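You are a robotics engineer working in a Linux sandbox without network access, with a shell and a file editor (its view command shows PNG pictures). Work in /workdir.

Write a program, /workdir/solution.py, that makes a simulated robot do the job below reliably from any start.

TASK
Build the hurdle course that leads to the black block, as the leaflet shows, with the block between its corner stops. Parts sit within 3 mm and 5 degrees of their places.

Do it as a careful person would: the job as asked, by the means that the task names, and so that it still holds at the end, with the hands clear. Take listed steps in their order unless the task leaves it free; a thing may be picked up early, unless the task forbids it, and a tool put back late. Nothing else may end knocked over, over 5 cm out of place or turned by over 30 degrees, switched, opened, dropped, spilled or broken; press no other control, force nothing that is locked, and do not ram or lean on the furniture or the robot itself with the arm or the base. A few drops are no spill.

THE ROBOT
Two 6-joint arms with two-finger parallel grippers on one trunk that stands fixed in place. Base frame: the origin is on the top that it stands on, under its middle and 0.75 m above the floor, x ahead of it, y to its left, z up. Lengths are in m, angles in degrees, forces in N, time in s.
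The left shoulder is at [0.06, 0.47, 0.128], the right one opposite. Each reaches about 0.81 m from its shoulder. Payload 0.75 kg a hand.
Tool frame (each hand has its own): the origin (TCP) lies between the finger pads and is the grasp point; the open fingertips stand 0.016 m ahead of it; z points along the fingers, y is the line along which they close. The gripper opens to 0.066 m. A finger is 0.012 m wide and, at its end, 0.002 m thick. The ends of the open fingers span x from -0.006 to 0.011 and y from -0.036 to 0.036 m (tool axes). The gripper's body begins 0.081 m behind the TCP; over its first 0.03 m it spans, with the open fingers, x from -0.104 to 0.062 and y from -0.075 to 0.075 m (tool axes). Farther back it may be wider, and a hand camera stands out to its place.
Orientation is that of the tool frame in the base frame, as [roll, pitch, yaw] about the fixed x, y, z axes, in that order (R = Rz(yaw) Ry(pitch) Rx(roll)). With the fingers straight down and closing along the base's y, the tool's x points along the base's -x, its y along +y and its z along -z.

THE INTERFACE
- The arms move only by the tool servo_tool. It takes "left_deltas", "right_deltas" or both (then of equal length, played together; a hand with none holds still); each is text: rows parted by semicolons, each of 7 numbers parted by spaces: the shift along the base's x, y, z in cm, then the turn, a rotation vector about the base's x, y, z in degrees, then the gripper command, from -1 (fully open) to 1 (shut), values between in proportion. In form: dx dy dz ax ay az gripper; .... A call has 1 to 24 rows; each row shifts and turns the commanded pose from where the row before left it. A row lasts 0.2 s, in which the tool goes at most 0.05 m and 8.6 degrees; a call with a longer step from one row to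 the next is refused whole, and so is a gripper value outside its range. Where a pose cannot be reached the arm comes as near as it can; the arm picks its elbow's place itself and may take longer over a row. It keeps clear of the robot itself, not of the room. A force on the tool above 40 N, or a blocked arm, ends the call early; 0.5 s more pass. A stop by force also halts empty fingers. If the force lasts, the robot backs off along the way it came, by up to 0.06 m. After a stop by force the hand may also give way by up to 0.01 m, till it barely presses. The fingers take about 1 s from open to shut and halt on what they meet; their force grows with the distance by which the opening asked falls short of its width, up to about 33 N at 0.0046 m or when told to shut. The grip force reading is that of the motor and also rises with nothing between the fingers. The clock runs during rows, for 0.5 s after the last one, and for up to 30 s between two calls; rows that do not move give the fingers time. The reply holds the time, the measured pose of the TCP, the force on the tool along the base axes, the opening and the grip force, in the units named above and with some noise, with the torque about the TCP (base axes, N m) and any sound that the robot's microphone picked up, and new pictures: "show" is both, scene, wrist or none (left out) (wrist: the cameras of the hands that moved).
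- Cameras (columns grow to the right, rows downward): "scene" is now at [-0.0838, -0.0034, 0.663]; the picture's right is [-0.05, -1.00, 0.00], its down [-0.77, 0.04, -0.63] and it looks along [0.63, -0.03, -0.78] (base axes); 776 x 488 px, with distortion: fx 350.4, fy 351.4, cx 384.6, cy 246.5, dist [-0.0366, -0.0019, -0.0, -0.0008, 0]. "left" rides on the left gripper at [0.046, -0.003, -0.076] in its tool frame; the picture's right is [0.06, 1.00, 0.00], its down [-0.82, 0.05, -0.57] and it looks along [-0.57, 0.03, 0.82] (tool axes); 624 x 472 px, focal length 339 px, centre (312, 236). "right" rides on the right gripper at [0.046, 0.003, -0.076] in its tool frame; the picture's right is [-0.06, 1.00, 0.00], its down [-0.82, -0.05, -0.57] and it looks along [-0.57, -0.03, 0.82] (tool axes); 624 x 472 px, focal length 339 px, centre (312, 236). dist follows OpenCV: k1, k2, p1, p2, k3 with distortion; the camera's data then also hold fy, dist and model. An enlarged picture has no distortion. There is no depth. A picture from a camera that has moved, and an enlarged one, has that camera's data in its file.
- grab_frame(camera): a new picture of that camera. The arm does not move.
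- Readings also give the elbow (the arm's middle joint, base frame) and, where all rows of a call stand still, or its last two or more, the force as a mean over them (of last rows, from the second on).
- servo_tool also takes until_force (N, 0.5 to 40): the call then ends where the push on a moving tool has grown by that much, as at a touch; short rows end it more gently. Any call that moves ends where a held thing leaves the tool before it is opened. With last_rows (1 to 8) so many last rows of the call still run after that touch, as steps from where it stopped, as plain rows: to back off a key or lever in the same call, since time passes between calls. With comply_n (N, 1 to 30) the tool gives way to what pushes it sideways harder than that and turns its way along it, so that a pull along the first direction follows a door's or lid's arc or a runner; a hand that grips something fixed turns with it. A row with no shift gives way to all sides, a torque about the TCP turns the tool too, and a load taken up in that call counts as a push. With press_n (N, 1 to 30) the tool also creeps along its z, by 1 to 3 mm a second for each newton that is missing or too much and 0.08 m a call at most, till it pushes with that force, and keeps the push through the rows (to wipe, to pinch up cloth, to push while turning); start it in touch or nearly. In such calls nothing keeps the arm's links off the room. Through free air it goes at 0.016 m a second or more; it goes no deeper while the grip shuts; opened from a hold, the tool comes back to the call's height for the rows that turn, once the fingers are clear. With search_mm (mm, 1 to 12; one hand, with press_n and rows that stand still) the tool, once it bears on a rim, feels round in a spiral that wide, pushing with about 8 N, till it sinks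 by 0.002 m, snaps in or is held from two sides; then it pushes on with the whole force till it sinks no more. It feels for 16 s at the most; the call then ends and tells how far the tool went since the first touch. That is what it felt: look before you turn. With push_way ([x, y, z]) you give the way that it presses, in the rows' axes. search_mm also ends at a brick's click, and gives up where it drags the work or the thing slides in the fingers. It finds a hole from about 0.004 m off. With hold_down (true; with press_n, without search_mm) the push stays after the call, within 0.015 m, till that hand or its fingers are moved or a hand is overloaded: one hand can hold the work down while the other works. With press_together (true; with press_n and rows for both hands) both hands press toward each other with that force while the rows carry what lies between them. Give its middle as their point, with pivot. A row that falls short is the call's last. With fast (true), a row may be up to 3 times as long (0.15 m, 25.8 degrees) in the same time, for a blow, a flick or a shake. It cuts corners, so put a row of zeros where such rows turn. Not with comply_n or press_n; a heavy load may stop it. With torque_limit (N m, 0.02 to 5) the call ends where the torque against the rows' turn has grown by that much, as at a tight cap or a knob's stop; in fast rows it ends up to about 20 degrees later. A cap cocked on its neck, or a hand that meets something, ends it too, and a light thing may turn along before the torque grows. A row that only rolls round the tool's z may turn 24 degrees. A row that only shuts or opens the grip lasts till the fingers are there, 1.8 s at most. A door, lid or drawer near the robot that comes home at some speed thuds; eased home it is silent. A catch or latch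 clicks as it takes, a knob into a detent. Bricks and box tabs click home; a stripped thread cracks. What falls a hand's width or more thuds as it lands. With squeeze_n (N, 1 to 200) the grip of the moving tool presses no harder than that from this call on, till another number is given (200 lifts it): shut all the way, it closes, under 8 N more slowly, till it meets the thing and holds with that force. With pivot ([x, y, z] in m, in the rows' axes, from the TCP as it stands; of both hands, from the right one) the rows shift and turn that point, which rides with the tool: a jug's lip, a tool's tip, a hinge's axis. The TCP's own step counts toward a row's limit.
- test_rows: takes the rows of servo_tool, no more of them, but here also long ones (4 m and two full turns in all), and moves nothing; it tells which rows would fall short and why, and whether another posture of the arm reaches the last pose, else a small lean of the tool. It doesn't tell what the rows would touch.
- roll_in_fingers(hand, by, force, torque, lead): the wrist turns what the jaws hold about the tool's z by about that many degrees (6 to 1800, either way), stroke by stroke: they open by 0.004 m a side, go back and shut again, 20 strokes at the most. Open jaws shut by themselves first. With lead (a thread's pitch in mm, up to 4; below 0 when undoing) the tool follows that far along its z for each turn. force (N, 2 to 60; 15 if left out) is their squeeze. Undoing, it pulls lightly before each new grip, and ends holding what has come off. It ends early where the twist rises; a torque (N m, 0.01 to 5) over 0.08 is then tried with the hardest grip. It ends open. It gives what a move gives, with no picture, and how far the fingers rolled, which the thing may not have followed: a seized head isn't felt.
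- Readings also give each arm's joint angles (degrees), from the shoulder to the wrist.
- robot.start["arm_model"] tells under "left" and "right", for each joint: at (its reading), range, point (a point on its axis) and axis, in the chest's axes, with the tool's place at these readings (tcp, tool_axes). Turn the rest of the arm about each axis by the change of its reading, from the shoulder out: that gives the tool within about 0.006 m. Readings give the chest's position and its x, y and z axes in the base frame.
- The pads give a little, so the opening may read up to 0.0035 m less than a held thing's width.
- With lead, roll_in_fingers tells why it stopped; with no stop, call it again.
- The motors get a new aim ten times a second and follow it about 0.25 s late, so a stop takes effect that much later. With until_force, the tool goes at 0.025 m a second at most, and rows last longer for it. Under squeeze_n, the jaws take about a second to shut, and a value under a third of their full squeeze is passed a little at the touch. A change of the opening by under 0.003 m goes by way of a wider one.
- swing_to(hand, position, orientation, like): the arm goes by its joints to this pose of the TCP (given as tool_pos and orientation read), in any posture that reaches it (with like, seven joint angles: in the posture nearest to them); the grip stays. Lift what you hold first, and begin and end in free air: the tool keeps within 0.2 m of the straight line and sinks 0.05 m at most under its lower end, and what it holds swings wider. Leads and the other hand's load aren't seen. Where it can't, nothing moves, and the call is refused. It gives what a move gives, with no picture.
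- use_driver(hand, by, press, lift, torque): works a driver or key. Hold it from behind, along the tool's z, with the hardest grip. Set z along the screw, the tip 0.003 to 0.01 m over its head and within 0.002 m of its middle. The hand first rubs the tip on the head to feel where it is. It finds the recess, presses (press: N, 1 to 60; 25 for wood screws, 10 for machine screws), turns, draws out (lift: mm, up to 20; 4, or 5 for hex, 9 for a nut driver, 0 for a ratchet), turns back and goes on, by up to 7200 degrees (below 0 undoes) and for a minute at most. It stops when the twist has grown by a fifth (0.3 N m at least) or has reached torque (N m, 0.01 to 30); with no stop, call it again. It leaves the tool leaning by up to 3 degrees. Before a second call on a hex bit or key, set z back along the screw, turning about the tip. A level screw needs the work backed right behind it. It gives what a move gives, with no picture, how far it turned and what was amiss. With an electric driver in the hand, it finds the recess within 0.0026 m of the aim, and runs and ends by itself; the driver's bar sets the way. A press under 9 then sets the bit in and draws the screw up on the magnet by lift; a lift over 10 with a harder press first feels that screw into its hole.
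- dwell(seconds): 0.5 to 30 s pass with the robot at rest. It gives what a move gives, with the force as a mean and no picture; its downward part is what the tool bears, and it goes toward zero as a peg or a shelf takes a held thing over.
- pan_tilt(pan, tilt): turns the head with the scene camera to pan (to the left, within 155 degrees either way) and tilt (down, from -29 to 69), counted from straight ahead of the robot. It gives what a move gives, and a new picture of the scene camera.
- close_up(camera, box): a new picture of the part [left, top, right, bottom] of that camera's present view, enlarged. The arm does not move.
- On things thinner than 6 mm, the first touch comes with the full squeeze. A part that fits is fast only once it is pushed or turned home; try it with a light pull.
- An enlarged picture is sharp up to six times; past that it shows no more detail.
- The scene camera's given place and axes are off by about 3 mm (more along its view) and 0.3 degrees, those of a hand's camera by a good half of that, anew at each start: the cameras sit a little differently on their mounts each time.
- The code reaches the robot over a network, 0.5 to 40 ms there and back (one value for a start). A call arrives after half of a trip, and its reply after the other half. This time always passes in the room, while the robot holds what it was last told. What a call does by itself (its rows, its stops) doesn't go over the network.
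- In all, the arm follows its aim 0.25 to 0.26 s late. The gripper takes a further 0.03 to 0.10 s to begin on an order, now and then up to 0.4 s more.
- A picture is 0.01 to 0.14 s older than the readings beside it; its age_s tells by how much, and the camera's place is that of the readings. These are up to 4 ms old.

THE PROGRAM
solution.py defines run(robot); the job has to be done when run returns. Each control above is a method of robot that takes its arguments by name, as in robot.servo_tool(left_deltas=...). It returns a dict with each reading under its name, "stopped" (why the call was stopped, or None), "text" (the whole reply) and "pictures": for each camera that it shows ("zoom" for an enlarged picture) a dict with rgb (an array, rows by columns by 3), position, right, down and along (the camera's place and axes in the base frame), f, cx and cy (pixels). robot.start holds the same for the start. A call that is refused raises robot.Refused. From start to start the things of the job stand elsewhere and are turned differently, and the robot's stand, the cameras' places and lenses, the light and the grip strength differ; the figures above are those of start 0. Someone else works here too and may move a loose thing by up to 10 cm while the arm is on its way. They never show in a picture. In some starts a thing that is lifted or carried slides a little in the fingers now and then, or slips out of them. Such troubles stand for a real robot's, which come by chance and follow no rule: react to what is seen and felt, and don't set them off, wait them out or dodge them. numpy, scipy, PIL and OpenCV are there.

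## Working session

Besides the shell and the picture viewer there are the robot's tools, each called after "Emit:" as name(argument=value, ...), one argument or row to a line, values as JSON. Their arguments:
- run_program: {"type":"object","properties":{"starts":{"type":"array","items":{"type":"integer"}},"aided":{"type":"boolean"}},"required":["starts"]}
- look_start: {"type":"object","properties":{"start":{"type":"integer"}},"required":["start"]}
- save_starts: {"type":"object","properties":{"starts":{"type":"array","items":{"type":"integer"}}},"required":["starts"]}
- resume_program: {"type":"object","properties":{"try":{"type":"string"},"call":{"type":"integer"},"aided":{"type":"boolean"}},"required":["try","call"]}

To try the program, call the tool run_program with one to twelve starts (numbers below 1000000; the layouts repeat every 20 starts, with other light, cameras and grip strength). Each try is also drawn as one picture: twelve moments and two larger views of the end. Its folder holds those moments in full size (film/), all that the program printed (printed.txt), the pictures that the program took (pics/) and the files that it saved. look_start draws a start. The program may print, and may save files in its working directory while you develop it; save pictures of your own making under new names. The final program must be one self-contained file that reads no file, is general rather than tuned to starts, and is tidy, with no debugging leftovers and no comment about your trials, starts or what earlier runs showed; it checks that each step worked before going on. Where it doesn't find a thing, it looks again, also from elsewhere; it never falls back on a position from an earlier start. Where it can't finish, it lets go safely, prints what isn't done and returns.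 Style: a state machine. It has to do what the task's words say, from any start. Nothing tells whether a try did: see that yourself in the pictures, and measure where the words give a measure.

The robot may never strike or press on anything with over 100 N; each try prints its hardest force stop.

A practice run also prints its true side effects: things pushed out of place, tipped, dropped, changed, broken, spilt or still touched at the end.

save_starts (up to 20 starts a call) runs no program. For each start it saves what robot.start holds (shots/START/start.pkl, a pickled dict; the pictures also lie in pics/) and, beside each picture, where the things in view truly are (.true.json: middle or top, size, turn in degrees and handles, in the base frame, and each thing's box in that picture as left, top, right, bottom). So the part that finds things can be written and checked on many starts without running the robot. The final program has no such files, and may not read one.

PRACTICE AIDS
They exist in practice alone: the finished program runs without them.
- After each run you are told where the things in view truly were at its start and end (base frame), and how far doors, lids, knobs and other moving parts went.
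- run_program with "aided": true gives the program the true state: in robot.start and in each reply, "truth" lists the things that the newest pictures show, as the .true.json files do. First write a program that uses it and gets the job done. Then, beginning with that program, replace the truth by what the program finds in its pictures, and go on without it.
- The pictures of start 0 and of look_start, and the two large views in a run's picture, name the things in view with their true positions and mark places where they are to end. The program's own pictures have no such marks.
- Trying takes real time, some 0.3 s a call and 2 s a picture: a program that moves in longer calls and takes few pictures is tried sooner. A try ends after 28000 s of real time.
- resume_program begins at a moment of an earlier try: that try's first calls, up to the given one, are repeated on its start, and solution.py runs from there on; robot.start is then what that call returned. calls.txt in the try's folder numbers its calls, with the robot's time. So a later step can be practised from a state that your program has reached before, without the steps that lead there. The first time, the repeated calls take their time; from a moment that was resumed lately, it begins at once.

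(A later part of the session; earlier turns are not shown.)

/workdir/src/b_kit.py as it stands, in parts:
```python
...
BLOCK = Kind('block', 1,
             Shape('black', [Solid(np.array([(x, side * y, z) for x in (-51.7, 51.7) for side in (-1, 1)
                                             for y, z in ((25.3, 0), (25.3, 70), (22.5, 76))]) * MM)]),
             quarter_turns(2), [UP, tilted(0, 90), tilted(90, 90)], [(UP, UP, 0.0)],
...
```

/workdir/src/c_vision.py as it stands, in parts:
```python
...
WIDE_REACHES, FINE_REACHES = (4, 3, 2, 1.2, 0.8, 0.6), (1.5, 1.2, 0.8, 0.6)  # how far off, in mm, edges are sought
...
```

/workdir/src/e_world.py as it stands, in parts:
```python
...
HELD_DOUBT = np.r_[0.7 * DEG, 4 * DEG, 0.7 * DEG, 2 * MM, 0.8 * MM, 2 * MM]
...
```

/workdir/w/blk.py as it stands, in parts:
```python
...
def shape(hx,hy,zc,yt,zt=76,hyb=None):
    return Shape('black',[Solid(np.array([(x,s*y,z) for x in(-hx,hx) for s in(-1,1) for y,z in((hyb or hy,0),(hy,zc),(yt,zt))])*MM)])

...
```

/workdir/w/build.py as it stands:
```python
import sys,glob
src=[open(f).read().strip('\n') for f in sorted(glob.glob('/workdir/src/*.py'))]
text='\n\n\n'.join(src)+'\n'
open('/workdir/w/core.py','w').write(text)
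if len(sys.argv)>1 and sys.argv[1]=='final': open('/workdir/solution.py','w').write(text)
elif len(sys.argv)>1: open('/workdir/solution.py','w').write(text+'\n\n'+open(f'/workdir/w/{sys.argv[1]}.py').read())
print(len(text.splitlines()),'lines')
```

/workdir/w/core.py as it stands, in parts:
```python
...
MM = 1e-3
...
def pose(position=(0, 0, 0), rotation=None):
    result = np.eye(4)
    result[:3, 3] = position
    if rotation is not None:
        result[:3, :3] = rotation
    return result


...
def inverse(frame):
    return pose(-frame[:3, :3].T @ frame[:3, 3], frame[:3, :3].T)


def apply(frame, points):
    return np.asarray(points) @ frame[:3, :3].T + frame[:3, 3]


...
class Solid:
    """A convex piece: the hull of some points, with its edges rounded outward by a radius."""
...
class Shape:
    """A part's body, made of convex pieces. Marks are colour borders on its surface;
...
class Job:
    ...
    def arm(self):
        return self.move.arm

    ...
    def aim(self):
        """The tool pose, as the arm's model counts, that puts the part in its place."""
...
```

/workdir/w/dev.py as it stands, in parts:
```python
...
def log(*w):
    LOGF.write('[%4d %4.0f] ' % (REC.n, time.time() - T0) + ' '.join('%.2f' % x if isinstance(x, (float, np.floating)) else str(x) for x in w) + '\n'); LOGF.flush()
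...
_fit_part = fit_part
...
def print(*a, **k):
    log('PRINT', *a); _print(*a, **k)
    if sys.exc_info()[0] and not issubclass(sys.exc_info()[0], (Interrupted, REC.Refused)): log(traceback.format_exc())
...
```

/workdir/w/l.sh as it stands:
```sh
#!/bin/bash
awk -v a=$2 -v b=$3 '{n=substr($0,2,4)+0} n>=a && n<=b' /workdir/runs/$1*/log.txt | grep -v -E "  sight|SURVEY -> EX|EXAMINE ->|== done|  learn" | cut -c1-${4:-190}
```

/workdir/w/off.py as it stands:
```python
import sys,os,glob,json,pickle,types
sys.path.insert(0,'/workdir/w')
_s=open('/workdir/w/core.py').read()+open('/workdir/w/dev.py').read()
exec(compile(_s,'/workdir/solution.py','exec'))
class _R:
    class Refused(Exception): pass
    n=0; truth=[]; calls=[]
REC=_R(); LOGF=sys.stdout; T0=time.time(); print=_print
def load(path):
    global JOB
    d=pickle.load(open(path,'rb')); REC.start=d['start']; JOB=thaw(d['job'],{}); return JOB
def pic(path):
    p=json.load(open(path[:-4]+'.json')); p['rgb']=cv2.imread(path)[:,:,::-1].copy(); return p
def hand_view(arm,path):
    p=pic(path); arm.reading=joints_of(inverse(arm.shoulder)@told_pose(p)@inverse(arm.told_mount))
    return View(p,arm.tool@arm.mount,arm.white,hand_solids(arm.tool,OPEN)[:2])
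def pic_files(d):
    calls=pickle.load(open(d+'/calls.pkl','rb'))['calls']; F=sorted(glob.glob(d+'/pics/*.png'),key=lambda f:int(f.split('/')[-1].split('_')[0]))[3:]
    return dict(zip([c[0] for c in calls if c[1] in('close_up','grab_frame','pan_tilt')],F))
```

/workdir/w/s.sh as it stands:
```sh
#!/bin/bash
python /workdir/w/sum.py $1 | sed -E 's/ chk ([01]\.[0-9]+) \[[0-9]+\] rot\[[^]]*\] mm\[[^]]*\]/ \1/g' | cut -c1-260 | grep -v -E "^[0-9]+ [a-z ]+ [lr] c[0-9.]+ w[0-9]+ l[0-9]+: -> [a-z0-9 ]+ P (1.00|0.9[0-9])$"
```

```bash
cd /workdir; w/s.sh 022 | grep -v "verify orange 0.00" | cut -c1-230; grep -h "bar on" runs/022_*/log.txt | grep check | sed -E 's/.*mm\[ *([-0-9.]+).*/\1/' | tr '\n' ' '
```

```text
## 022_start100
493 start cone r c8.3 w26 l25: -> spot [140. 100.  11.] lean 24
601 bar r c1.2 w12 l10: re -> bar on the yellow posts lean 20 P 0.87
   verify black 0.68 [103] rot[-0.2 -0.3 0.5] mm[-2.4 1.2 0.1]
   verify yellow 0.57 [54] rot[-0.1 -0.5 -0.4] mm[-0. -0.2 0. ]
   verify red 0.86 [97] rot[ 0. -0.1 -0. ] mm[-1.7 -0.2 0.2]
   verify red 0.95 [100] rot[ 0. -0.1 -0.1] mm[-2.4 0.4 0.2] 1.00 !!687 VERIFY -> FINISH [ 689 1080] 
## 022_start101
225 corner stop r c7.6 w38 l21: -> spot [ 270. -143.   31.] lean 19
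255 corner stop r c1.5 w38 l30: -> corner stop 2 lean 11 P 0.89
587 bar r c1.0 w12 l0: -> bar on the green posts lean 20 P P P P P 0.91
678 bar r c0.4 w12 l0: -> bar on the yellow posts lean 11 P P 0.95
   verify orange 0.84 [92] rot[-4.7 0. -1.2] mm[ 1. -0.9 -0.2]
   verify black 0.66 [103] rot[ 0. -0.1 -0.2] mm[-0.5 0.6 0.2]
   verify orange 1.00 [83] rot[-0.1 4.1 1.5] mm[-0.3 0.1 0.7] 1.00 !!777 VERIFY -> FINISH [ 779 1134] 
## 022_start102
 (remeasure@105 [0.44, 0.86])
222 corner stop r c2.6 w38 l20: -> corner stop 2 lean 30 -> corner stop 2 lean 20 P !!255 PRINT The corner stop 2 does not sit right. 0.99
261 corner stop r c1.6 w28 l5: rechoose
503 start cone r c8.3 w26 l25: -> spot [155. -80.  11.] lean 23
531 start cone l c3.4 w26 l25: -> start cone lean 24 -> start cone lean 25 P (held@560 [0.52, 0.97]) 1.00
603 bar r c4.3 w12 l14: -> bar on the yellow posts lean 22 P !!630 PRINT The bar on the yellow posts does not sit right. 0.91
636 bar l c0.0 w12 l0: rechoose
639 bar r c5.3 w12 l0: -> spot [145.  95.   6.] lean 0
668 bar l c2.1 w12 l0: -> bar on the blue posts lean 0 P 0.95 0.97 !!719 VERIFY -> FINISH [ 721 1221] 
## 022_start103
 (remeasure@94 [0.57, 0.84])
260 block r c2.0 w51 l20: -> block lean 20 P 0.85
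490 start cone r c8.3 w26 l25: -> spot [ 150. -175.   11.] lean 23
518 start cone l c3.4 w26 l25: (remeasure@521 [0.0]) !!521 PRINT The start cone is not where it was.
532 start cone r c11.3 w26 l36: -> spot [  90. -160.   11.] lean 55
645 bar r c1.0 w12 l3: -> bar on the yellow posts lean 19 P 0.89
677 bar r c1.9 w12 l0: -> bar on the blue posts lean 10 P !!704 PRINT The bar on the blue posts does not sit right. 0.97
710 bar l c0.0 w12 l0: -> bar on the blue posts lean 0 P 0.92 !!757 VERIFY -> FINISH [ 757 1243] 
## 022_start105
487 start cone r c8.3 w26 l25: -> spot [  90. -150.   11.] lean 24
547 bar r c2.1 w12 l0: -> bar on the green posts lean 30 P P 0.97
   verify black 0.67 [115] rot[-0.3 -0.5 -0.1] mm[-0.4 -0.3 0.2]
   verify yellow 0.59 [49] rot[-0. -0.5 -0.4] mm[ 0.3 -0.1 0. ] !!671 VERIFY -> FINISH [ 671 1029] 
## 022_start106
   verify blue 0.81 [58] rot[ 0.1 0.3 -3.5] mm[ 0.1 -0.5 0.1]
   verify blue 0.61 [61] rot[ 0.1 -0.5 0.5] mm[-0.1 0.4 0. ]
   verify purple 1.00 [66] rot[-0.4 0.9 -3.2] mm[-0.3 0.4 -0. ] !!645 VERIFY -> FINISH [ 645  989] 
## 022_start107
 (remeasure@116 [0.35, 0.99])
493 start cone r c8.4 w26 l25: -> spot [  90. -150.   11.] lean 25
520 start cone l c3.4 w26 l25: -> start cone lean 24 P (held@544 [0.59, 1.0]) -> spot [  90. -150.   11.] lean 37
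567 start cone l c3.4 w26 l25: -> start cone lean 26 P (held@589 [0.53, 0.0]) 1.00
634 bar r c1.0 w12 l0: -> bar on the yellow posts lean 21 P 0.88
   verify yellow 0.57 [49] rot[-0.1 -0. -0.6] mm[-0.7 -0.3 0. ]
   verify red 0.97 [97] rot[ 0. -0.1 -0.2] mm[-1.9 -0.2 0.3]
   verify red 0.96 [98] rot[ 0. -0.2 -0.1] mm[-1.7 0.1 0.3] !!718 VERIFY -> FINISH [ 718 1157] 
## 022_start108
164 corner stop r c0.3 w28 l1: -> corner stop 4 lean 2 x x x -> spot [ 360. -348.   20.] lean 7
226 corner stop r c0.3 w28 l1: -> corner stop 4 lean 3 x x -> spot [ 361. -346.   20.] lean 18
345 corner stop r c7.6 w38 l20: -> corner stop 2 lean 40 -> spot [ 330. -303.   21.] lean 19
378 corner stop r c1.6 w38 l30: -> corner stop 2 lean 10 -> corner stop 2 lean 7 P 0.98
415 block r c0.3 w51 l10: -> block lean 10 P 0.83
546 yellow post l c0.1 w18 l0: -> far yellow post lean 1 P 0.86
619 green post l c4.3 w18 l20: -> far green post lean 23 x x -> far green post lean 31 x (held@671 [0.53, 0.95]) P (held@678 [0.55, 1.0]) 0.99
689 start cone r c16.4 w26 l9: -> spot [ 333. -453.   21.] lean 15
713 start cone r c11.0 w26 l35: -> spot [ 325. -445.   19.] lean 57
   verify black 0.63 [106] rot[ 0.6 0.9 -1.7] mm[-1.6 0.1 -0.1]
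   verify blue 0.60 [55] rot[ 0.1 -0.5 0.2] mm[0. 0. 0.] !!887 VERIFY -> FINISH [ 887 1392] 
0.6 -0.2 -1. -1.3 0.9 0.2 0.8 -0.6 1.9 0.2 1. 0.1 -2.2 0. -0.4 1.3 0.1 0.8 -0.6 0.9 -0.8 0.6 -0.7 0.9 0.8 -0.5 
```

```bash
cd /workdir && cat > w/fin.py <<'E'
import pickle,sys,glob,numpy as np
np.set_printoptions(precision=1,suppress=True,linewidth=200)
PL={0:(.33,.05),1:(.28,0),2:(.33,.05),3:(.28,.05),4:(.28,0),5:(.28,.05),6:(.28,-.05),7:(.28,.05),8:(.23,-.05),9:(.33,0),10:(.28,0),11:(.33,.05),12:(.28,.05),13:(.33,0),14:(.28,.05),15:(.33,.05),16:(.28,0),17:(.33,.05),18:(.33,.05),19:(.33,-.05)}
G=[('stop',sx*50.95,y,21) for sx in(-1,1) for y in(-132.4,-83.2)]+[('block',0,-107.8,56)]+[('post',sx*59,y,z) for y,z in((-23.8,65),(36.2,51),(96.2,37)) for sx in(-1,1)]+[('cone',0,142.2,30)]+[('bar',0,y,z) for y,z in((-23.8,124.4),(36.2,96.4),(96.2,68.4))]
for a in sys.argv[1:]:
  for d in sorted(glob.glob(f'/workdir/runs/{a}*')):
    n=int(d.split('start')[1]); P=np.r_[PL[n%20],0]*1000
    calls=pickle.load(open(d+'/calls.pkl','rb'))['calls']
    last={}
    for c in calls[-40:]:
        for t in c[3].get('truth') or []:
            if 'centre' not in t: continue
            for i,(k,*p) in enumerate(G):
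                e=np.array(t['centre'])*1000-P-p
                if t['name'].endswith(k) and np.linalg.norm(e)<12: last[i]=(e,(t['yaw']+45)%90-45)
    f=lambda k:[last[i] for i,g in enumerate(G) if g[0]==k and i in last]
    print(n,len(last),'block',*f('block')[0],'bars x',np.array([e[0] for e,_ in f('bar')]),'stop max',round(max(np.hypot(*e[:2]) for e,_ in f('stop')),1),np.array([y for _,y in f('stop')]),'post/cone',round(max(np.linalg.norm(e) for e,_ in f('post')+f('cone')),1),max(abs(y) for _,y in f('post')))
E
python w/fin.py 019 021 022
```

```text
73 15 block [ 2.  -0.2  0. ] 0.0 bars x [ 0.  1. -1.] stop max 1.1 [ 1.  0. -3.  1.] post/cone 0.2 0.0
75 14 block [0.  1.8 0. ] 0.0 bars x [ 1. -1.] stop max 0.4 [ 0.  1.  0. -2.] post/cone 0.2 0.0
88 15 block [ 2.  -1.2  0. ] 0.0 bars x [0. 0. 1.] stop max 1.3 [ 1.  0. -3.  3.] post/cone 0.2 0.0
91 15 block [ 1.  -0.2  0. ] 0.0 bars x [-1.  0.  2.] stop max 0.6 [ 1.  0.  0. -1.] post/cone 0.2 0.0
64 15 block [ 1.  -0.2  0. ] 0.0 bars x [ 0.  0. -1.] stop max 0.6 [ 1.  1.  0. -1.] post/cone 0.2 0.0
76 15 block [1.  0.8 0. ] 0.0 bars x [0. 0. 0.] stop max 0.6 [1. 1. 0. 0.] post/cone 0.2 0.0
77 15 block [2.  0.8 0. ] 0.0 bars x [1. 0. 0.] stop max 1.3 [ 0.  0. -1.  2.] post/cone 0.2 0.0
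79 14 block [1.  0.8 0. ] 0.0 bars x [1. 0. 1.] stop max 0.6 [0. 1. 0.] post/cone 0.2 1.0
100 15 block [0.  0.8 0. ] 0.0 bars x [-1. -1.  1.] stop max 0.6 [ 1.  0.  0. -2.] post/cone 0.2 0.0
101 15 block [ 2.  -0.2  0. ] 0.0 bars x [1. 0. 1.] stop max 0.8 [ 0.  1. -2.  2.] post/cone 0.2 0.0
102 15 block [2.  0.8 0. ] 0.0 bars x [ 1.  2. -1.] stop max 1.3 [ 1.  0. -3.  2.] post/cone 0.2 0.0
103 15 block [ 2.  -0.2  0. ] 0.0 bars x [1. 0. 1.] stop max 1.3 [ 1.  0. -2.  2.] post/cone 0.2 0.0
105 15 block [ 2.  -0.2  0. ] 0.0 bars x [0. 2. 0.] stop max 0.6 [ 0.  0. -1.  2.] post/cone 0.2 0.0
106 15 block [2.  0.8 0. ] 0.0 bars x [1. 0. 1.] stop max 1.1 [ 0.  0. -3.  1.] post/cone 0.2 0.0
107 15 block [ 2.  -0.2  0. ] 0.0 bars x [ 0.  1. -1.] stop max 1.1 [ 1.  1. -2.  0.] post/cone 0.2 0.0
108 14 block [-1.  -0.2  0. ] -1.0 bars x [0. 1. 1.] stop max 0.4 [ 1. -1.  0.] post/cone 0.2 0.0
```

```bash
cd /workdir && for d in runs/021* runs/022*; do grep -A6 "CARRY -> SEAT block" $d/log.txt | grep -E "push|held" | sed -E 's/.*push/push/; s/.*truth/   truth/' | tr '\n' ' ' | sed -E 's/ +/ /g; s/tilt [0-9/]+ yaw [-0-9./]+//g'| cut -c1-250; echo; done
```

```text
 truth e=[-1.9 0.2 -0. ]  push True [ 0.7 0.1 24.2] [ 0.3 0. 21.6] [-0.1 0. 18.7] *[-0.7 -0.2 -0.7] truth e=[-1.5 0.2 -0.5]  

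 truth e=[-2. -0.3 -0.5]  push True [-0.2 -2.6 25.4] [ 0.3 -1.5 21.2] [ 0.8 -0.5 18.3] [ 0.5 -0.4 18.2] *[-0.2 1. -0.3] truth e=[-1.6 0.2 -0.1]  

 truth e=[-1.3 1.2 -0.5]  push True [-0.1 1. 26.7] [ 1. 1.4 23.3] [-0.1 -0. 19.2] *[-0.1 0.4 -0.1] truth e=[-1.3 0.6 -0.6]  

 truth e=[-0.5 0.5 -0.7]  push True [ 0.3 -2.5 23.8] [ 0. -0.1 21.3] [-0.7 -0.5 17.3] [-2.1 -0. 16.5] [-1.3 0.3 18.3] [ 1.2 0.6 19.9] *[-0.3 0. -0.4] truth e=[-1. -0.2 -0.5]  

 truth e=[ 1.1 -0. -0.7]  push True [-0.4 -0.5 27.2] [ 1.1 2. 18.2] [ 0.5 0.6 18.2] *[-0.1 0.7 -0.1] truth e=[ 1.1 0.4 -0.7]  

 truth e=[-1.3 0.2 0.5]  push True [ 1. 0.1 25.2] [ 1.3 -0.6 23.3] [-0.3 -0.2 19.9] *[0.3 0. 0.4] truth e=[-1.8 0.5 -0. ]  

 truth e=[-1. -0.1 0.4]  push True [-0.2 1.8 22.4] [-1. 1.2 15.2] [-0.6 1.1 15.7] [-0.1 0.3 17.3] *[1. 0.1 0.8] truth e=[-0.6 0.5 0.1]  

 truth e=[-2.1 0.9 -0.8]  push True [ 1.6 -4.2 23.8] [-0.8 -2. 21.5] [-0.2 -1.5 18.8] [-0.2 -0.4 18.2] *[-0.6 0.4 -0.3] truth e=[-1.5 0. 0.3]  

 truth e=[-0.3 0.8 0.1]  push True [-0.8 1.2 26.8] [-1.1 1.2 22.5] [-0.1 0.4 21.4] [-0.5 0.4 18.2] *[ 0.4 -1.3 0. ] truth e=[-1.1 -0.1 -0.2]  

 truth e=[-1.1 0.2 -0.6]  push True [-1.9 -2.8 23.3] [-1.6 -2. 20.8] [-0.1 0.3 18.3] *[0.2 1.6 0.1] truth e=[-1.7 0.6 -0.1]  

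 truth e=[-1.5 0.9 -0.3]  push True [-0.4 -3. 24.4] [-1.5 -1.7 21.1] [-0.8 -0.4 18.5] [-0.6 -0.3 18.2] *[ 0.2 -0.1 -0.4] truth e=[-0.8 0.6 -0.1]  

 truth e=[-1.4 0.6 -0.3]  push True [-0.6 -2.1 24. ] [-1.5 -1. 21.7] [-0.9 0.6 18.8] [ 0.6 0.4 18. ] *[-1.9 1.7 5.3] *[-1.6 2.1 4.8] *[-1.4 2.3 4.6] truth e=[-1.6 0.5 -0.2]  
```

```bash
cd /workdir && for r in 022_start101 022_start103 022_start100; do grep -A2 "CARRY -> SEAT block" runs/$r/log.txt | grep held | cut -c1-120; n=$(grep -A2 "CARRY -> SEAT block" runs/$r/log.txt | grep held | head -1| cut -c2-5 | tr -d ' '); ls runs/$r/dbg/$(printf %04d $n)_held.jpg; done > /tmp/o.txt; cat /tmp/o.txt; python - <<'E'
import cv2,numpy as np
f=[l.strip() for l in open('/tmp/o.txt') if l.startswith('runs')]
cv2.imwrite('/tmp/a.png',np.vstack([cv2.imread('/workdir/'+x) for x in f]))
E
```

```text
[ 306  541]   held [0.82 0.67] [71 50] rot[ 0.4 -0.   0.1] mm[-0.1 -0.1  0. ] w 50.80 truth e=[-1.3  0.2  0.5] tilt 1/0 
runs/022_start101/dbg/0306_held.jpg
[ 275  524]   held [0.81 0.4 ] [47 17] rot[-0.7 -0.3  0.3] mm[ 1.8  0.4 -0.8] w 50.40 truth e=[-2.1  0.9 -0.8] tilt 0/0 
runs/022_start103/dbg/0275_held.jpg
[ 272  477]   held [0.63 0.  ] [32  0] rot[ 1.2  0.5 -1.2] mm[ 0.1 -0.6 -0.2] w 50.50 truth e=[ 1.1 -0.  -0.7] tilt 1/1 
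runs/022_start100/dbg/0272_held.jpg
```

View /tmp/a.png

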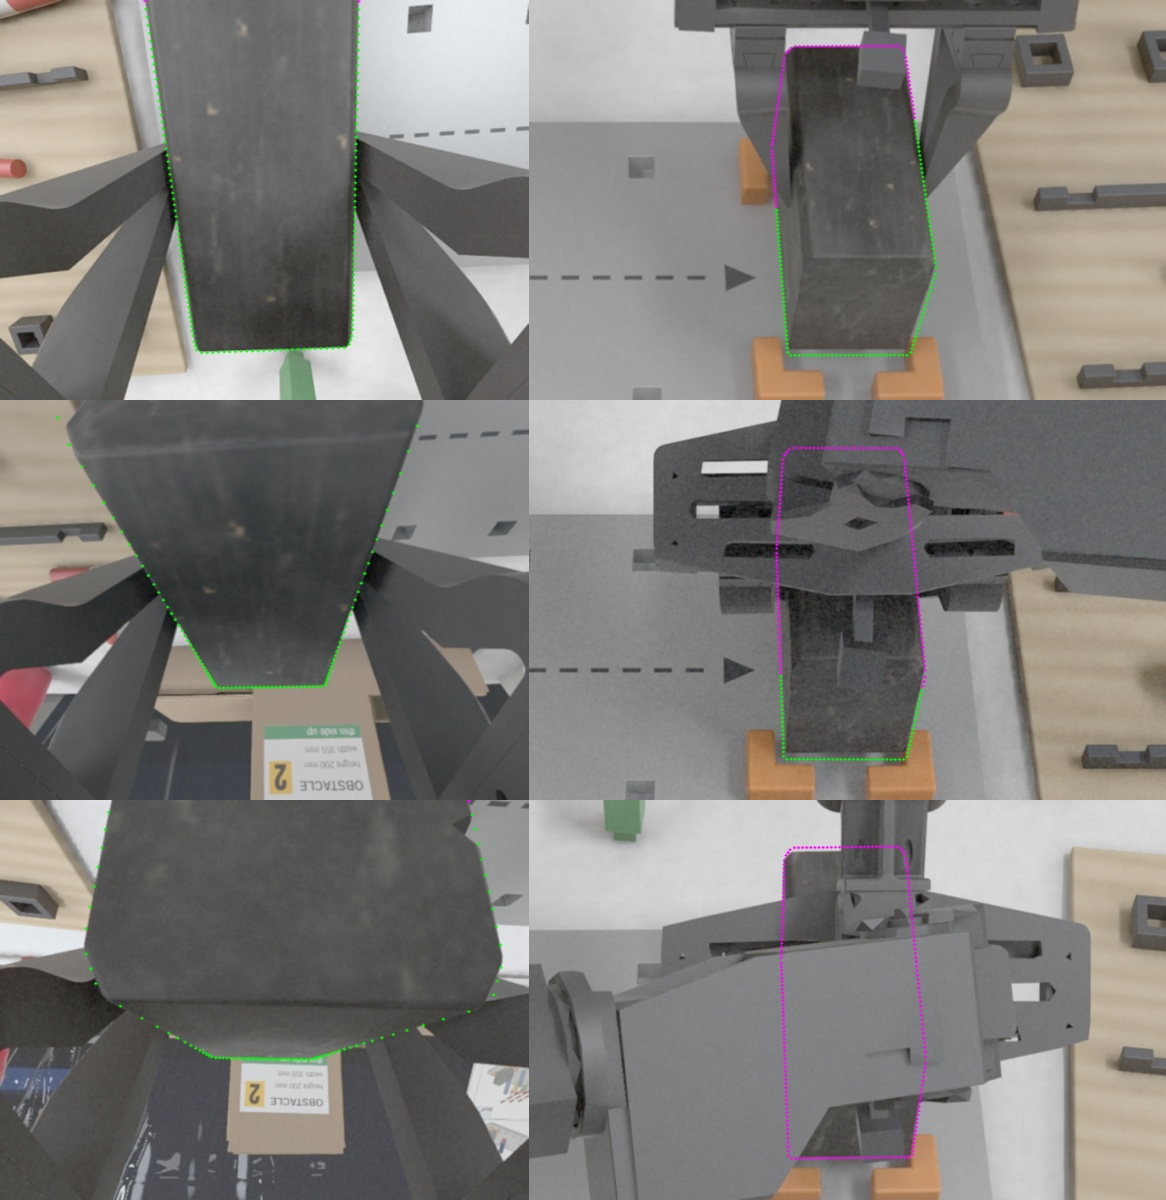

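```bash
cd /workdir && python - <<'E'
import json,glob
for f in sorted(glob.glob('shots/*/pics/000_scene.true.json'))[:20]:
    d=json.load(open(f)); d=d if isinstance(d,list) else d.get('things',d)
    for t in d:
        if t['name']=='block': print({k:v for k,v in t.items() if k not in('box','name')})
E
cat > /tmp/v.py <<'E'
exec(open('/workdir/w/off.py').read())
ims=[]
for r in ('022_start101','022_start106','022_start102'):
    d='/workdir/runs/'+r; F=pic_files(d); L=open(d+'/log.txt').read().split('\n')
    row=[]
    for key in ('remeasure block','check block','verify black'):
        l=[x for x in L if key in x][0 if key!='verify black' else -1]; n=int(l[1:5]); n=max(k for k in F if k<=n)
        im=cv2.imread(F[n]); im=(np.sqrt(im/255.)*255).astype('u1'); row.append(cv2.resize(im,(520,390),interpolation=cv2.INTER_AREA))
    ims.append(np.hstack(row))
cv2.imwrite('/tmp/a.png',np.vstack(ims))
E
python /tmp/v.py
```

```text
{'centre': [0.484, -0.062, 0.038], 'size': [0.051, 0.104, 0.076], 'yaw': -154.0, 'tilt': 0, 'foot_top_z': [0.0, 0.076]}
{'centre': [0.445, -0.007, 0.038], 'size': [0.051, 0.104, 0.076], 'yaw': -93.0, 'tilt': 0, 'foot_top_z': [0.0, 0.076]}
{'centre': [0.431, 0.069, 0.038], 'size': [0.051, 0.104, 0.076], 'yaw': 27.0, 'tilt': 0, 'foot_top_z': [0.0, 0.076]}
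{'centre': [0.493, 0.078, 0.038], 'size': [0.051, 0.104, 0.076], 'yaw': -94.0, 'tilt': 0, 'foot_top_z': [0.0, 0.076]}
{'centre': [0.427, 0.134, 0.038], 'size': [0.051, 0.104, 0.076], 'yaw': -171.0, 'tilt': 0, 'foot_top_z': [0.0, 0.076]}
{'centre': [0.498, -0.092, 0.038], 'size': [0.051, 0.104, 0.076], 'yaw': -146.0, 'tilt': 0, 'foot_top_z': [0.0, 0.076]}
{'centre': [0.441, -0.038, 0.038], 'size': [0.051, 0.104, 0.076], 'yaw': -92.0, 'tilt': 0, 'foot_top_z': [0.0, 0.076]}
{'centre': [0.497, -0.033, 0.038], 'size': [0.051, 0.104, 0.076], 'yaw': -7.0, 'tilt': 0, 'foot_top_z': [0.0, 0.076]}
{'centre': [0.441, 0.062, 0.038], 'size': [0.051, 0.104, 0.076], 'yaw': 29.0, 'tilt': 0, 'foot_top_z': [0.0, 0.076]}
{'centre': [0.484, -0.041, 0.038], 'size': [0.051, 0.104, 0.076], 'yaw': -2.0, 'tilt': 0, 'foot_top_z': [0.0, 0.076]}
{'centre': [0.49, 0.014, 0.038], 'size': [0.051, 0.104, 0.076], 'yaw': -98.0, 'tilt': 0, 'foot_top_z': [0.0, 0.076]}
{'centre': [0.487, -0.169, 0.038], 'size': [0.051, 0.104, 0.076], 'yaw': -50.0, 'tilt': 0, 'foot_top_z': [0.0, 0.076]}
{'centre': [0.494, 0.046, 0.038], 'size': [0.051, 0.104, 0.076], 'yaw': -89.0, 'tilt': 0, 'foot_top_z': [0.0, 0.076]}
{'centre': [0.442, -0.002, 0.038], 'size': [0.051, 0.104, 0.076], 'yaw': 131.0, 'tilt': 0, 'foot_top_z': [0.0, 0.076]}
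{'centre': [0.441, -0.062, 0.038], 'size': [0.051, 0.104, 0.076], 'yaw': -76.0, 'tilt': 0, 'foot_top_z': [0.0, 0.076]}
{'centre': [0.446, 0.12, 0.038], 'size': [0.051, 0.104, 0.076], 'yaw': -131.0, 'tilt': 0, 'foot_top_z': [0.0, 0.076]}
{'centre': [0.436, -0.123, 0.038], 'size': [0.051, 0.104, 0.076], 'yaw': -163.0, 'tilt': 0, 'foot_top_z': [0.0, 0.076]}
{'centre': [0.438, -0.044, 0.038], 'size': [0.051, 0.104, 0.076], 'yaw': 116.0, 'tilt': 0, 'foot_top_z': [0.0, 0.076]}
{'centre': [0.394, -0.007, 0.038], 'size': [0.051, 0.104, 0.076], 'yaw': -18.0, 'tilt': 0, 'foot_top_z': [0.0, 0.076]}
{'centre': [0.485, 0.04, 0.038], 'size': [0.051, 0.104, 0.076], 'yaw': 163.0, 'tilt': 0, 'foot_top_z': [0.0, 0.076]}
```

View /tmp/a.png

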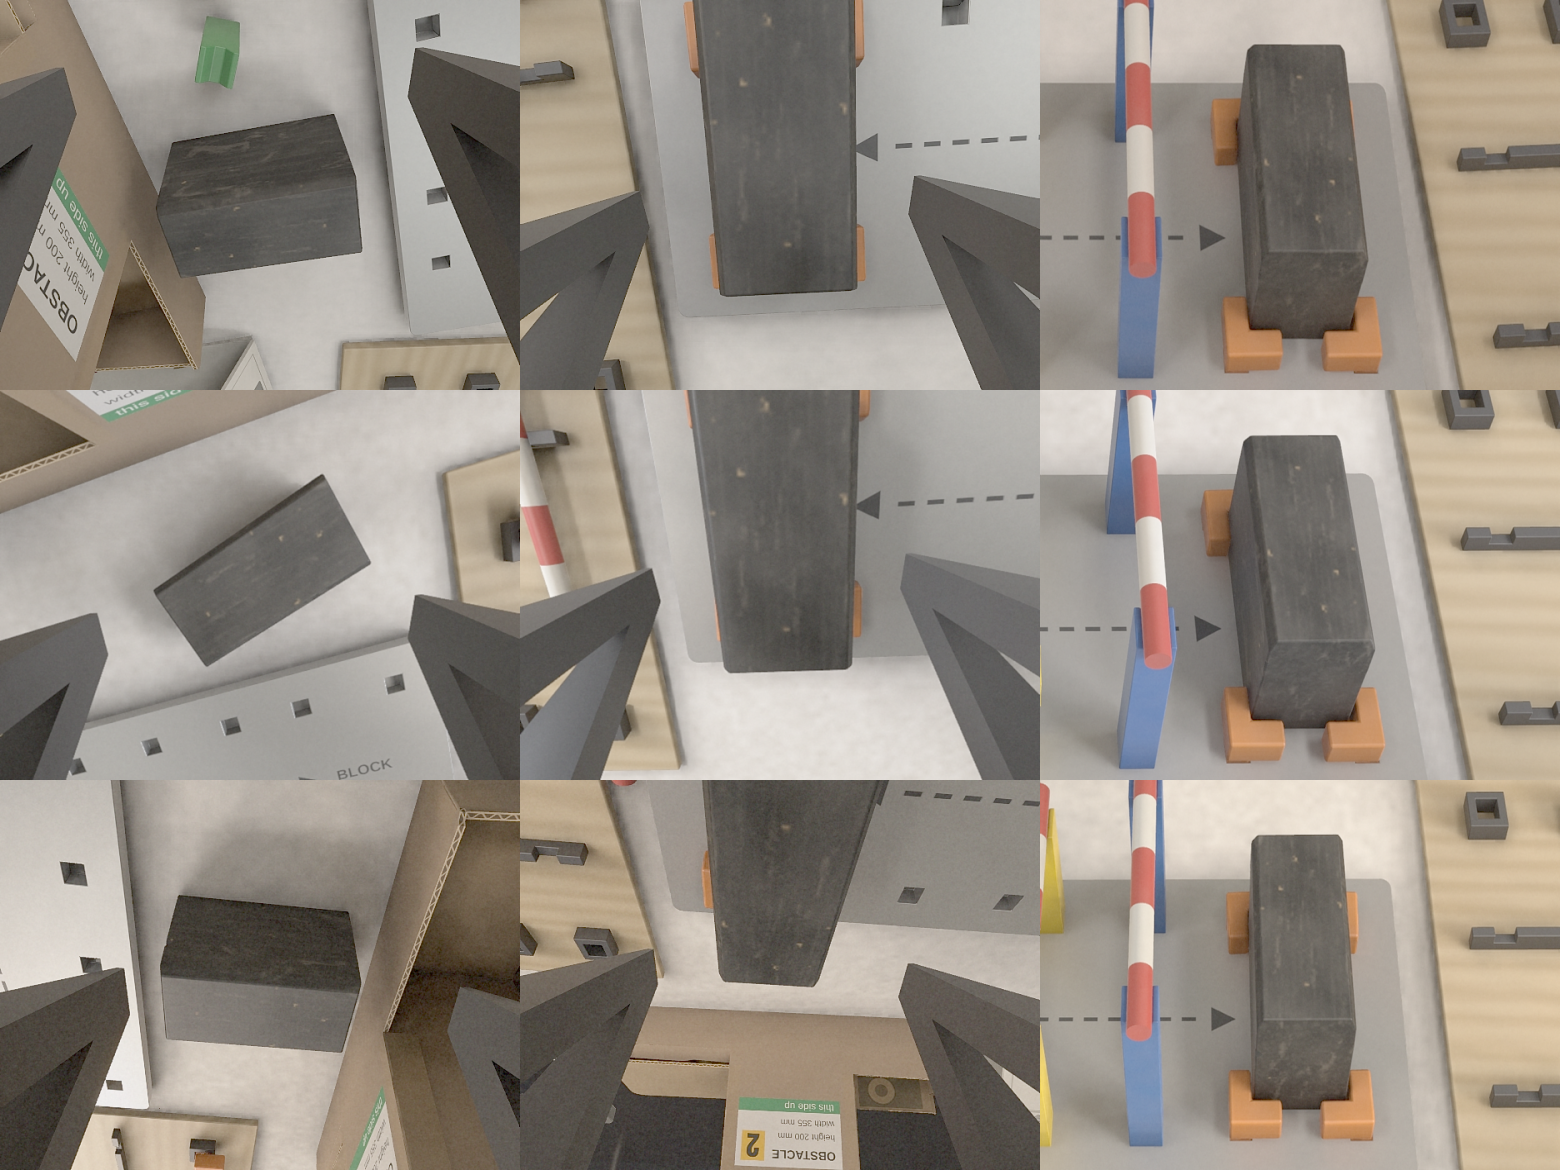

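```bash
cd /workdir && cat > w/t28.py <<'E'
exec(open('/workdir/w/off.py').read())
log=lambda *a:None; draw_fit=lambda *a:None
PL={0:(.33,.05),1:(.28,0),2:(.33,.05),3:(.28,.05),4:(.28,0),5:(.28,.05),6:(.28,-.05),7:(.28,.05),8:(.23,-.05),9:(.33,0),10:(.28,0),11:(.33,.05),12:(.28,.05),13:(.33,0),14:(.28,.05),15:(.33,.05),16:(.28,0),17:(.33,.05),18:(.33,.05),19:(.33,-.05)}
cases=[]
for d in sorted(glob.glob('/workdir/runs/019*')+glob.glob('/workdir/runs/02[12]*')):
    L=[l for l in open(d+'/log.txt') if 'CARRY -> SEAT block' in l]; n=int(L[0][1:5]); F=pic_files(d)
    calls={c[0]:c for c in pickle.load(open(d+'/calls.pkl','rb'))['calls']}
    J=load(d+'/st/%04d_SEAT.pkl'%n); it=iter(range(n+1,n+9))
    def shot(camera,box=None):
        k=next(it); return {'pictures':{'zoom':pic(F[k]),camera:pic(F[k])}}
    REC.close_up=REC.grab_frame=shot
    prior=J.held; target=J.aim() if 0 else None
    got={}
    _fh=fit_held
    def fit_held(kind,held,views): got['v']=views; return _fh(kind,held,views)
    target=J.aim(); fit_held=_fh
    corr=J.place.frame@inverse(J.held)@inverse(target)   # model -> plate-true
    T=[t for k in(n+1,n+2) for t in calls[k][3].get('truth') or [] if t['name']=='block']
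    if not T: continue
    P=pose((*PL[int(d.split('start')[1])%20],0))
    tool=P@inverse(J.world.plate)@corr@J.arm.tool
    cases.append((d[-9:],prior,got['v'],tool,np.array(T[0]['centre']),T[0]['yaw'],J.held))
def trial(name,shape,use=(0,1)):
    E=[];M=[]
    for d,prior,views,tool,c,yaw,held in cases:
        f=_fit_part(shape,held,[views[k] for k in use],HELD_DOUBT,WIDE_REACHES); E.append((apply(tool@f.frame,shape.centre)-c)/MM); M.append(f.match)
    E=np.array(E); print(name,'mean',E.mean(0),'sd',E.std(0),'match %.2f'%np.mean(M),'x',E[:,0].round(1)); return E
def mk(L=51.7,prof=((25.3,0),(25.3,70),(22.5,76)),r=0):
    return Shape('black',[Solid(np.array([(x,s*(y-r),np.clip(z,r,76-r)) for x in(-L+r,L-r) for s in(-1,1) for y,z in prof])*MM,r*MM)])
if __name__=='__main__':
  print('cam dir x',np.array([np.sign((c[3]@c[2][0].frame)[0,3]-c[4][0]) for c in cases]),'yaw',[c[5] for c in cases])
  trial('now',mk()); trial('hand only',mk(),(0,))
  for L in (50.5,51.2,52.2): trial('L%.1f'%L,mk(L))
  for r in (1,2,3): trial('r%d'%r,mk(52,((25.5,0),(25.5,72),(24,76)),r)); trial('   hand',mk(52,((25.5,0),(25.5,72),(24,76)),r),(0,))
E
python w/t28.py
```

```text
cam dir x [-1. -1. -1. -1. -1. -1. -1. -1. -1. -1. -1. -1. -1. -1. -1. -1.] yaw [89.0, -90.0, -90.0, -90.0, 90.0, -90.0, -90.0, -90.0, -90.0, 90.0, -90.0, 90.0, -90.0, 90.0, -90.0, -90.0]
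now mean [-1.44 -0.01 -0.71] sd [0.83 0.46 0.54] match 0.68 x [-1.7 -0.2 -1.7 -0.2 -1.9 -1.8 -1.5 -1.1  0.4 -1.2 -1.8 -3.  -1.5 -1.7 -2.5 -1.7]
hand only mean [-1.36 -0.09 -0.69] sd [0.79 0.42 0.53] match 0.78 x [-1.7 -0.2 -1.9 -0.1 -2.  -1.8 -1.3 -0.5  0.4 -1.3 -1.6 -2.  -1.6 -1.8 -2.5 -1.9]
L50.5 mean [-0.89 -0.03 -0.68] sd [0.43 0.43 0.54] match 0.68 x [-0.6 -1.4 -0.7 -1.2 -0.8 -0.7 -1.4 -0.6 -0.8 -0.1 -1.  -1.9 -0.5 -0.6 -1.3 -0.7]
L51.2 mean [-1.2  -0.01 -0.7 ] sd [0.56 0.45 0.54] match 0.67 x [-1.2 -0.7 -1.3 -0.6 -1.5 -1.3 -1.3 -0.8 -0.1 -0.7 -1.4 -2.6 -1.1 -1.3 -2.  -1.3]
L52.2 mean [-1.73 -0.02 -0.71] sd [1.13 0.44 0.53] match 0.67 x [-2.1  0.2 -2.1  0.3 -2.4 -2.2 -2.5 -1.6  0.9 -1.7 -2.2 -3.1 -1.9 -2.2 -3.  -2.1]
r1 mean [ 2.26 -0.08 -2.86] sd [1.41 0.47 0.96] match 0.67 x [ 3.2 -0.2  3.1  0.5  1.9  3.   3.6  3.9  0.2  1.5  3.4  0.8  4.4  2.2  1.2  3.4]
   hand mean [ 2.65 -0.13 -2.81] sd [1.58 0.37 0.87] match 0.75 x [ 3.3 -0.2  3.4  0.5  1.9  3.1  4.1  4.5  0.2  1.5  4.4  4.1  4.7  2.   1.2  3.6]
r2 mean [ 2.64 -0.12 -2.77] sd [1.77 0.35 1.15] match 0.67 x [ 4.2 -1.2  3.4 -0.3  2.7  3.9  3.9  3.9 -0.5  2.2  3.4  2.7  5.1  3.   2.   4. ]
   hand mean [ 3.02 -0.16 -2.74] sd [2.02 0.37 1.06] match 0.75 x [ 4.4 -1.3  4.  -0.3  2.8  4.1  4.5  4.9 -0.5  2.2  4.3  4.3  5.5  2.8  2.1  4.6]
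r3 mean [ 3.28 -0.11 -2.86] sd [2.27 0.32 1.17] match 0.65 x [ 4.9 -1.3  4.2 -0.7  3.6  4.8  4.9  5.4 -1.1  2.8  4.1  2.9  6.4  3.6  2.8  5.1]
   hand mean [ 3.93 -0.15 -2.83] sd [2.66 0.33 1.04] match 0.73 x [ 5.3 -1.3  5.3 -0.7  3.7  5.   6.1  6.5 -1.1  2.8  5.9  5.9  7.1  3.7  2.9  5.8]
```

```bash
cd /workdir && cat > w/t29.py <<'E'
__name__='x'
exec(open('/workdir/w/t28.py').read())
for L in (50.3,50.8,51.3):
  for prof in (((25.3,0),(25.3,70.7),(22.5,76)),((25.3,0),(25.3,71.5),(22.5,76)),((25.3,0),(25.3,70),(22.5,75.2)),((25.5,0),(25.5,70),(23,75.2)),((25.3,0),(25.3,70.7),(23,75.5))):
    trial('L%.1f %s'%(L,prof[1:]),mk(L,prof))
E
python w/t29.py | cut -c1-200
```

```text
L50.3 ((25.3, 70.7), (22.5, 76)) mean [-0.23 -0.05 -1.09] sd [0.74 0.42 0.61] match 0.68 x [ 0.7 -1.6  0.  -1.3  0.3  0.4 -0.5 -0.1 -1.   0.7 -0.2 -1.6  0.3  0.4 -0.3  0. ]
L50.3 ((25.3, 71.5), (22.5, 76)) mean [ 0.6  -0.08 -1.65] sd [1.21 0.42 0.83] match 0.67 x [ 2.  -1.7  0.9 -1.2  1.3  1.8  0.5  0.8 -1.   1.4  0.6 -1.4  1.8  1.6  0.6  1.5]
L50.3 ((25.3, 70), (22.5, 75.2)) mean [-0.14 -0.04 -0.75] sd [0.78 0.43 0.62] match 0.68 x [ 0.9 -1.6  0.1 -1.2  0.4  0.6 -0.3 -0.1 -1.   0.8 -0.1 -1.6  0.4  0.5 -0.2  0.2]
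L50.3 ((25.5, 70), (23, 75.2)) mean [ 0.85 -0.04 -1.31] sd [1.16 0.49 0.62] match 0.67 x [ 1.7 -1.6  1.7 -0.8  1.1  1.5  1.4  1.8 -0.7  1.4  1.6 -1.   2.1  1.2  0.5  1.7]
L50.3 ((25.3, 70.7), (23, 75.5)) mean [ 0.7  -0.02 -1.39] sd [1.2  0.5  0.61] match 0.66 x [ 1.6 -1.7  1.5 -1.   0.9  1.3  1.4  1.7 -0.9  1.2  1.4 -1.4  2.1  1.1  0.3  1.6]
L50.8 ((25.3, 70.7), (22.5, 76)) mean [-0.44 -0.06 -1.1 ] sd [0.45 0.4  0.6 ] match 0.68 x [ 0.3 -1.1 -0.4 -0.8 -0.2 -0.  -1.  -0.6 -0.5  0.2 -0.4 -1.2 -0.1 -0.1 -0.8 -0.4]
L50.8 ((25.3, 71.5), (22.5, 76)) mean [ 0.37 -0.09 -1.66] sd [0.88 0.4  0.84] match 0.68 x [ 1.6 -1.2  0.4 -0.8  0.8  1.4 -0.1  0.4 -0.6  1.   0.2 -1.   1.4  1.2  0.2  1.1]
L50.8 ((25.3, 70), (22.5, 75.2)) mean [-0.37 -0.05 -0.76] sd [0.48 0.4  0.61] match 0.68 x [ 0.4 -1.1 -0.4 -0.8 -0.1  0.1 -1.  -0.6 -0.4  0.3 -0.4 -1.2  0.   0.  -0.7 -0.2]
L50.8 ((25.5, 70), (23, 75.2)) mean [ 0.61 -0.05 -1.31] sd [0.86 0.48 0.61] match 0.66 x [ 1.3 -1.2  1.3 -0.4  0.6  1.   1.1  1.4 -0.2  0.9  1.1 -1.   1.7  0.7  0.   1.3]
L50.8 ((25.3, 70.7), (23, 75.5)) mean [ 0.49 -0.03 -1.4 ] sd [0.86 0.47 0.61] match 0.67 x [ 1.2 -1.2  1.1 -0.6  0.5  0.9  1.1  1.4 -0.5  0.7  1.  -1.   1.7  0.6 -0.1  1.2]
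L51.3 ((25.3, 70.7), (22.5, 76)) mean [-0.63 -0.06 -1.12] sd [0.32 0.4  0.61] match 0.67 x [-0.2 -0.6 -0.9 -0.4 -0.7 -0.5 -0.9 -0.8 -0.  -0.2 -0.8 -1.1 -0.5 -0.5 -1.3 -0.8]
L51.3 ((25.3, 71.5), (22.5, 76)) mean [ 0.12 -0.09 -1.65] sd [0.58 0.39 0.8 ] match 0.67 x [ 1.1 -0.7  0.  -0.4  0.3  0.9 -0.4 -0.4 -0.1  0.5 -0.1 -0.7  1.   0.5 -0.3  0.6]
L51.3 ((25.3, 70), (22.5, 75.2)) mean [-0.56 -0.06 -0.75] sd [0.32 0.41 0.62] match 0.68 x [-0.  -0.6 -0.8 -0.4 -0.6 -0.3 -0.8 -0.7 -0.1 -0.1 -0.8 -1.1 -0.4 -0.4 -1.2 -0.6]
L51.3 ((25.5, 70), (23, 75.2)) mean [ 0.42 -0.07 -1.33] sd [0.6  0.47 0.61] match 0.67 x [ 0.8 -0.7  0.9 -0.   0.2  0.6  0.6  1.2  0.2  0.4  1.  -0.5  1.3  0.3 -0.4  0.9]
L51.3 ((25.3, 70.7), (23, 75.5)) mean [ 0.28 -0.04 -1.42] sd [0.58 0.44 0.6 ] match 0.67 x [ 0.7 -0.7  0.7 -0.2  0.   0.4  0.6  1.  -0.   0.2  0.9 -0.6  1.2  0.1 -0.6  0.7]
```

```bash
cd /workdir && sed -i 's/for x in (-51.7, 51.7) for side in (-1, 1)/for x in (-51.2, 51.2) for side in (-1, 1)/; s/((25.3, 0), (25.3, 70), (22.5, 76))/((25.3, 0), (25.3, 70), (22.6, 75.3))/' src/b_kit.py && grep -n "51.2" -A1 src/b_kit.py; w/l.sh 022_start108 164 290 175 | grep -E "push|held|SEAT|CARRY|CHOOSE|remeas" | sed -E 's/ +/ /g' | cut -c1-175
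```

```text
168:             Shape('black', [Solid(np.array([(x, side * y, z) for x in (-51.2, 51.2) for side in (-1, 1)
169-                                             for y, z in ((25.3, 0), (25.3, 70), (22.6, 75.3))]) * MM)]),
[ 164 347] remeasure start cone True [1. 0.59] [96 60] merits [2.72 2.71 2.71] rot[ 0.3 -0.9 0.6] mm[ 0.7 -0.5 -0.8] truth e=[ 1.6 -0.8 -1. ] tilt 114/114 yaw -116.4/155
[ 164 348] CHOOSE -> INSPECT corner stop right cost 0.3 w28 open 44 lean 1 at [ 368. -345. 41.]
[ 166 353] remeasure corner stop True [0.99 0.96] [102 72] merits [2.89] rot[ 0. -0.1 0.4] mm[-0.3 0. -1.9] truth e=[ 0.6 0.3 -1.2] tilt 1/0 yaw -89.5/-90.0
[ 171 361] GRASP -> CARRY 
[ 173 362] held [0.81 0.93] [78 42] rot[0.6 2.1 0.8] mm[-0.1 -1. -0.8] w 27.00 truth e=[ 0.9 0.3 -0.2] tilt 2/0 yaw -90.1/-90.0
[ 174 367] CARRY -> SEAT corner stop 4 lean 2
[ 176 368] held [0.78 0. ] [76 0] rot[-0. -1.7 0.4] mm[-0.1 -0. 0. ] w 27.00 truth e=[-0.4 0.7 -0.4] tilt 2/2 yaw -90.4/-90.0
[ 182 376] push False [ 0.7 2.7 25.1] [ 1.7 0.2 18.2] [ 0.3 -1. 13.6] [-0. 0.4 14.3] *[0.7 3.4 8.2]
[ 186 381] held [0.89 0. ] [86 0] rot[0.2 0. 0.9] mm[ 0.9 -0.9 -2.7] w 27.40 truth e=[ 0.6 0.5 -0.1] tilt 1/6 yaw -91.2/-88.0
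[ 191 388] push False [-0.2 0.2 23.2] [ 0.6 -0.2 18.8] [ 0.4 -0.5 14. ] *[0.7 2.4 8.1]
[ 195 392] held [0.75 0. ] [71 0] rot[-0.3 3.9 1.3] mm[ 0.6 -0.5 -2.9] w 27.40 truth e=[ 1.5 0. -0.2] tilt 4/9 yaw -91.3/-87.0
[ 203 402] push False [ 0.5 0.2 22.8] [ 0.6 -0.4 18. ] [-1.2 -0.5 12.9] [-1. 0.6 13.7] [ 1.1 -0. 14.8] [ 0.7 -1.3 12.7] *[1.2 3.5 9.9]
[ 207 407] held [0.77 0. ] [74 0] rot[0.5 1.5 0.7] mm[ 0.1 0. -0.8] w 27.40 truth e=[ 1.2 0.1 -0.5] tilt 2/7 yaw -91.0/-86.0
[ 208 408] SEAT -> CARRY 
[ 210 410] held [0.78 0. ] [75 0] rot[0.5 0.1 0.1] mm[ 0. 0.1 -0.1] w 27.40 truth e=[ 1.1 0.1 -0.3] tilt 2/7 yaw -91.1/-86.0
[ 211 443] CARRY -> SEAT spot [ 360. -348. 20.] lean 7
[ 213 445] held [0.82 0.85] [74 35] rot[-4.3 4.3 -3.5] mm[ 0.1 0.9 -0.3] w 27.40 truth e=[ 1.4 -0.1 0.3] tilt 5/6 yaw -85.4/-85.0
[ 216 449] SEAT -> RELEASE 
[ 220 454] remeasure corner stop True [0.85] [99] merits [2.61] rot[ 0. 0.1 -0.2] mm[0.8 1.2 0. ] truth e=[ 0.4 0.5 -1.2] tilt 1/0 yaw -89.7/-90.0
[ 226 461] CHOOSE -> INSPECT corner stop right cost 0.3 w28 open 44 lean 1 at [ 369. -344. 39.]
[ 229 467] remeasure corner stop True [0.98] [101] merits [2.88] rot[ 0.2 -0.2 0.1] mm[-0.1 0. -0.1] truth e=[ 0.2 0.5 -1.3] tilt 1/0 yaw -89.6/-90.0
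[ 235 473] GRASP -> CARRY 
[ 237 475] held [0.79 0.88] [76 38] rot[1.1 2.7 0.1] mm[ 0.2 -1.1 -0.6] w 27.00 truth e=[ 0.4 -0.1 -0.7] tilt 2/0 yaw -89.8/-89.0
[ 238 477] CARRY -> SEAT corner stop 4 lean 3
[ 240 479] held [0.81 0. ] [79 0] rot[-0. -2. 0.3] mm[-0.1 0. -0. ] w 27.00 truth e=[-0.1 0.7 0.1] tilt 2/2 yaw -90.4/-90.0
[ 245 485] push False [ 1.6 1.6 23.9] [ 1.2 0.6 17.5] [-0.2 -0.5 14. ] *[1.2 2.9 9.3]
[ 249 490] held [0.89 0. ] [85 0] rot[-0.3 1.1 1.5] mm[ 0.4 -0.5 -1.5] w 27.40 truth e=[ 0.4 0.7 -0.5] tilt 1/5 yaw -91.5/-89.0
[ 256 499] push False [ 1.5 -0.4 21.8] [-0.1 0.4 17.8] [ 0.3 0.2 14.3] *[1.1 3.4 7.6] *[1.8 6.4 7. ] *[2.6 6.6 6. ]
[ 260 505] held [0.91 0. ] [86 0] rot[-0.5 14.7 1.3] mm[ 0.7 0.2 -5.9] w 27.40 truth e=[ 0. 0.2 -0.4] tilt 15/15 yaw -91.6/-88.0
[ 261 506] SEAT -> CARRY 
[ 263 507] held [0.91 0. ] [86 0] rot[-0.1 0. -0. ] mm[-0. -0. 0.] w 27.40 truth e=[ 0.1 0.3 -0.3] tilt 15/15 yaw -91.5/-88.0
[ 264 539] CARRY -> SEAT spot [ 361. -346. 20.] lean 18
[ 266 541] held [0.87 0.83] [78 39] rot[-3.4 0.1 -1.8] mm[ 0. 0.6 -0.1] w 27.40 truth e=[0.2 0.5 0.1] tilt 3/3 yaw -87.0/-87.0
[ 269 545] SEAT -> RELEASE 
[ 273 548] remeasure corner stop True [0.96] [102] merits [2.81] rot[-0. 0.1 -1.1] mm[ 0.6 -0.1 0. ] truth e=[ 0.9 0.3 -1.3] tilt 1/0 yaw -90.7/-90.0
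[ 279 555] CHOOSE -> INSPECT corner stop right cost 0.3 w28 open 44 lean 1 at [ 369. -344. 39.]
[ 282 560] remeasure corner stop True [0.9] [93] merits [2.72] rot[ 0.2 -0.2 0.2] mm[-0.2 -0.3 -0. ] truth e=[ 0.6 0. -1.3] tilt 2/0 yaw -90.5/-90.0
[ 288 574] GRASP -> CARRY 
[ 290 578] held [0.78 0.95] [75 42] rot[1.1 2.8 0.2] mm[-0.1 -1.1 -0.8] w 27.00 truth e=[0.4 0.1 0.1] tilt 2/0 yaw -90.7/-90.0
```

```bash
cd /workdir && python w/build.py dev && rm -rf runs/01[3-8]_*/pics runs/00[0-5]_*/pics; du -sh runs
```

```text
2360 lines
12G	runs
```

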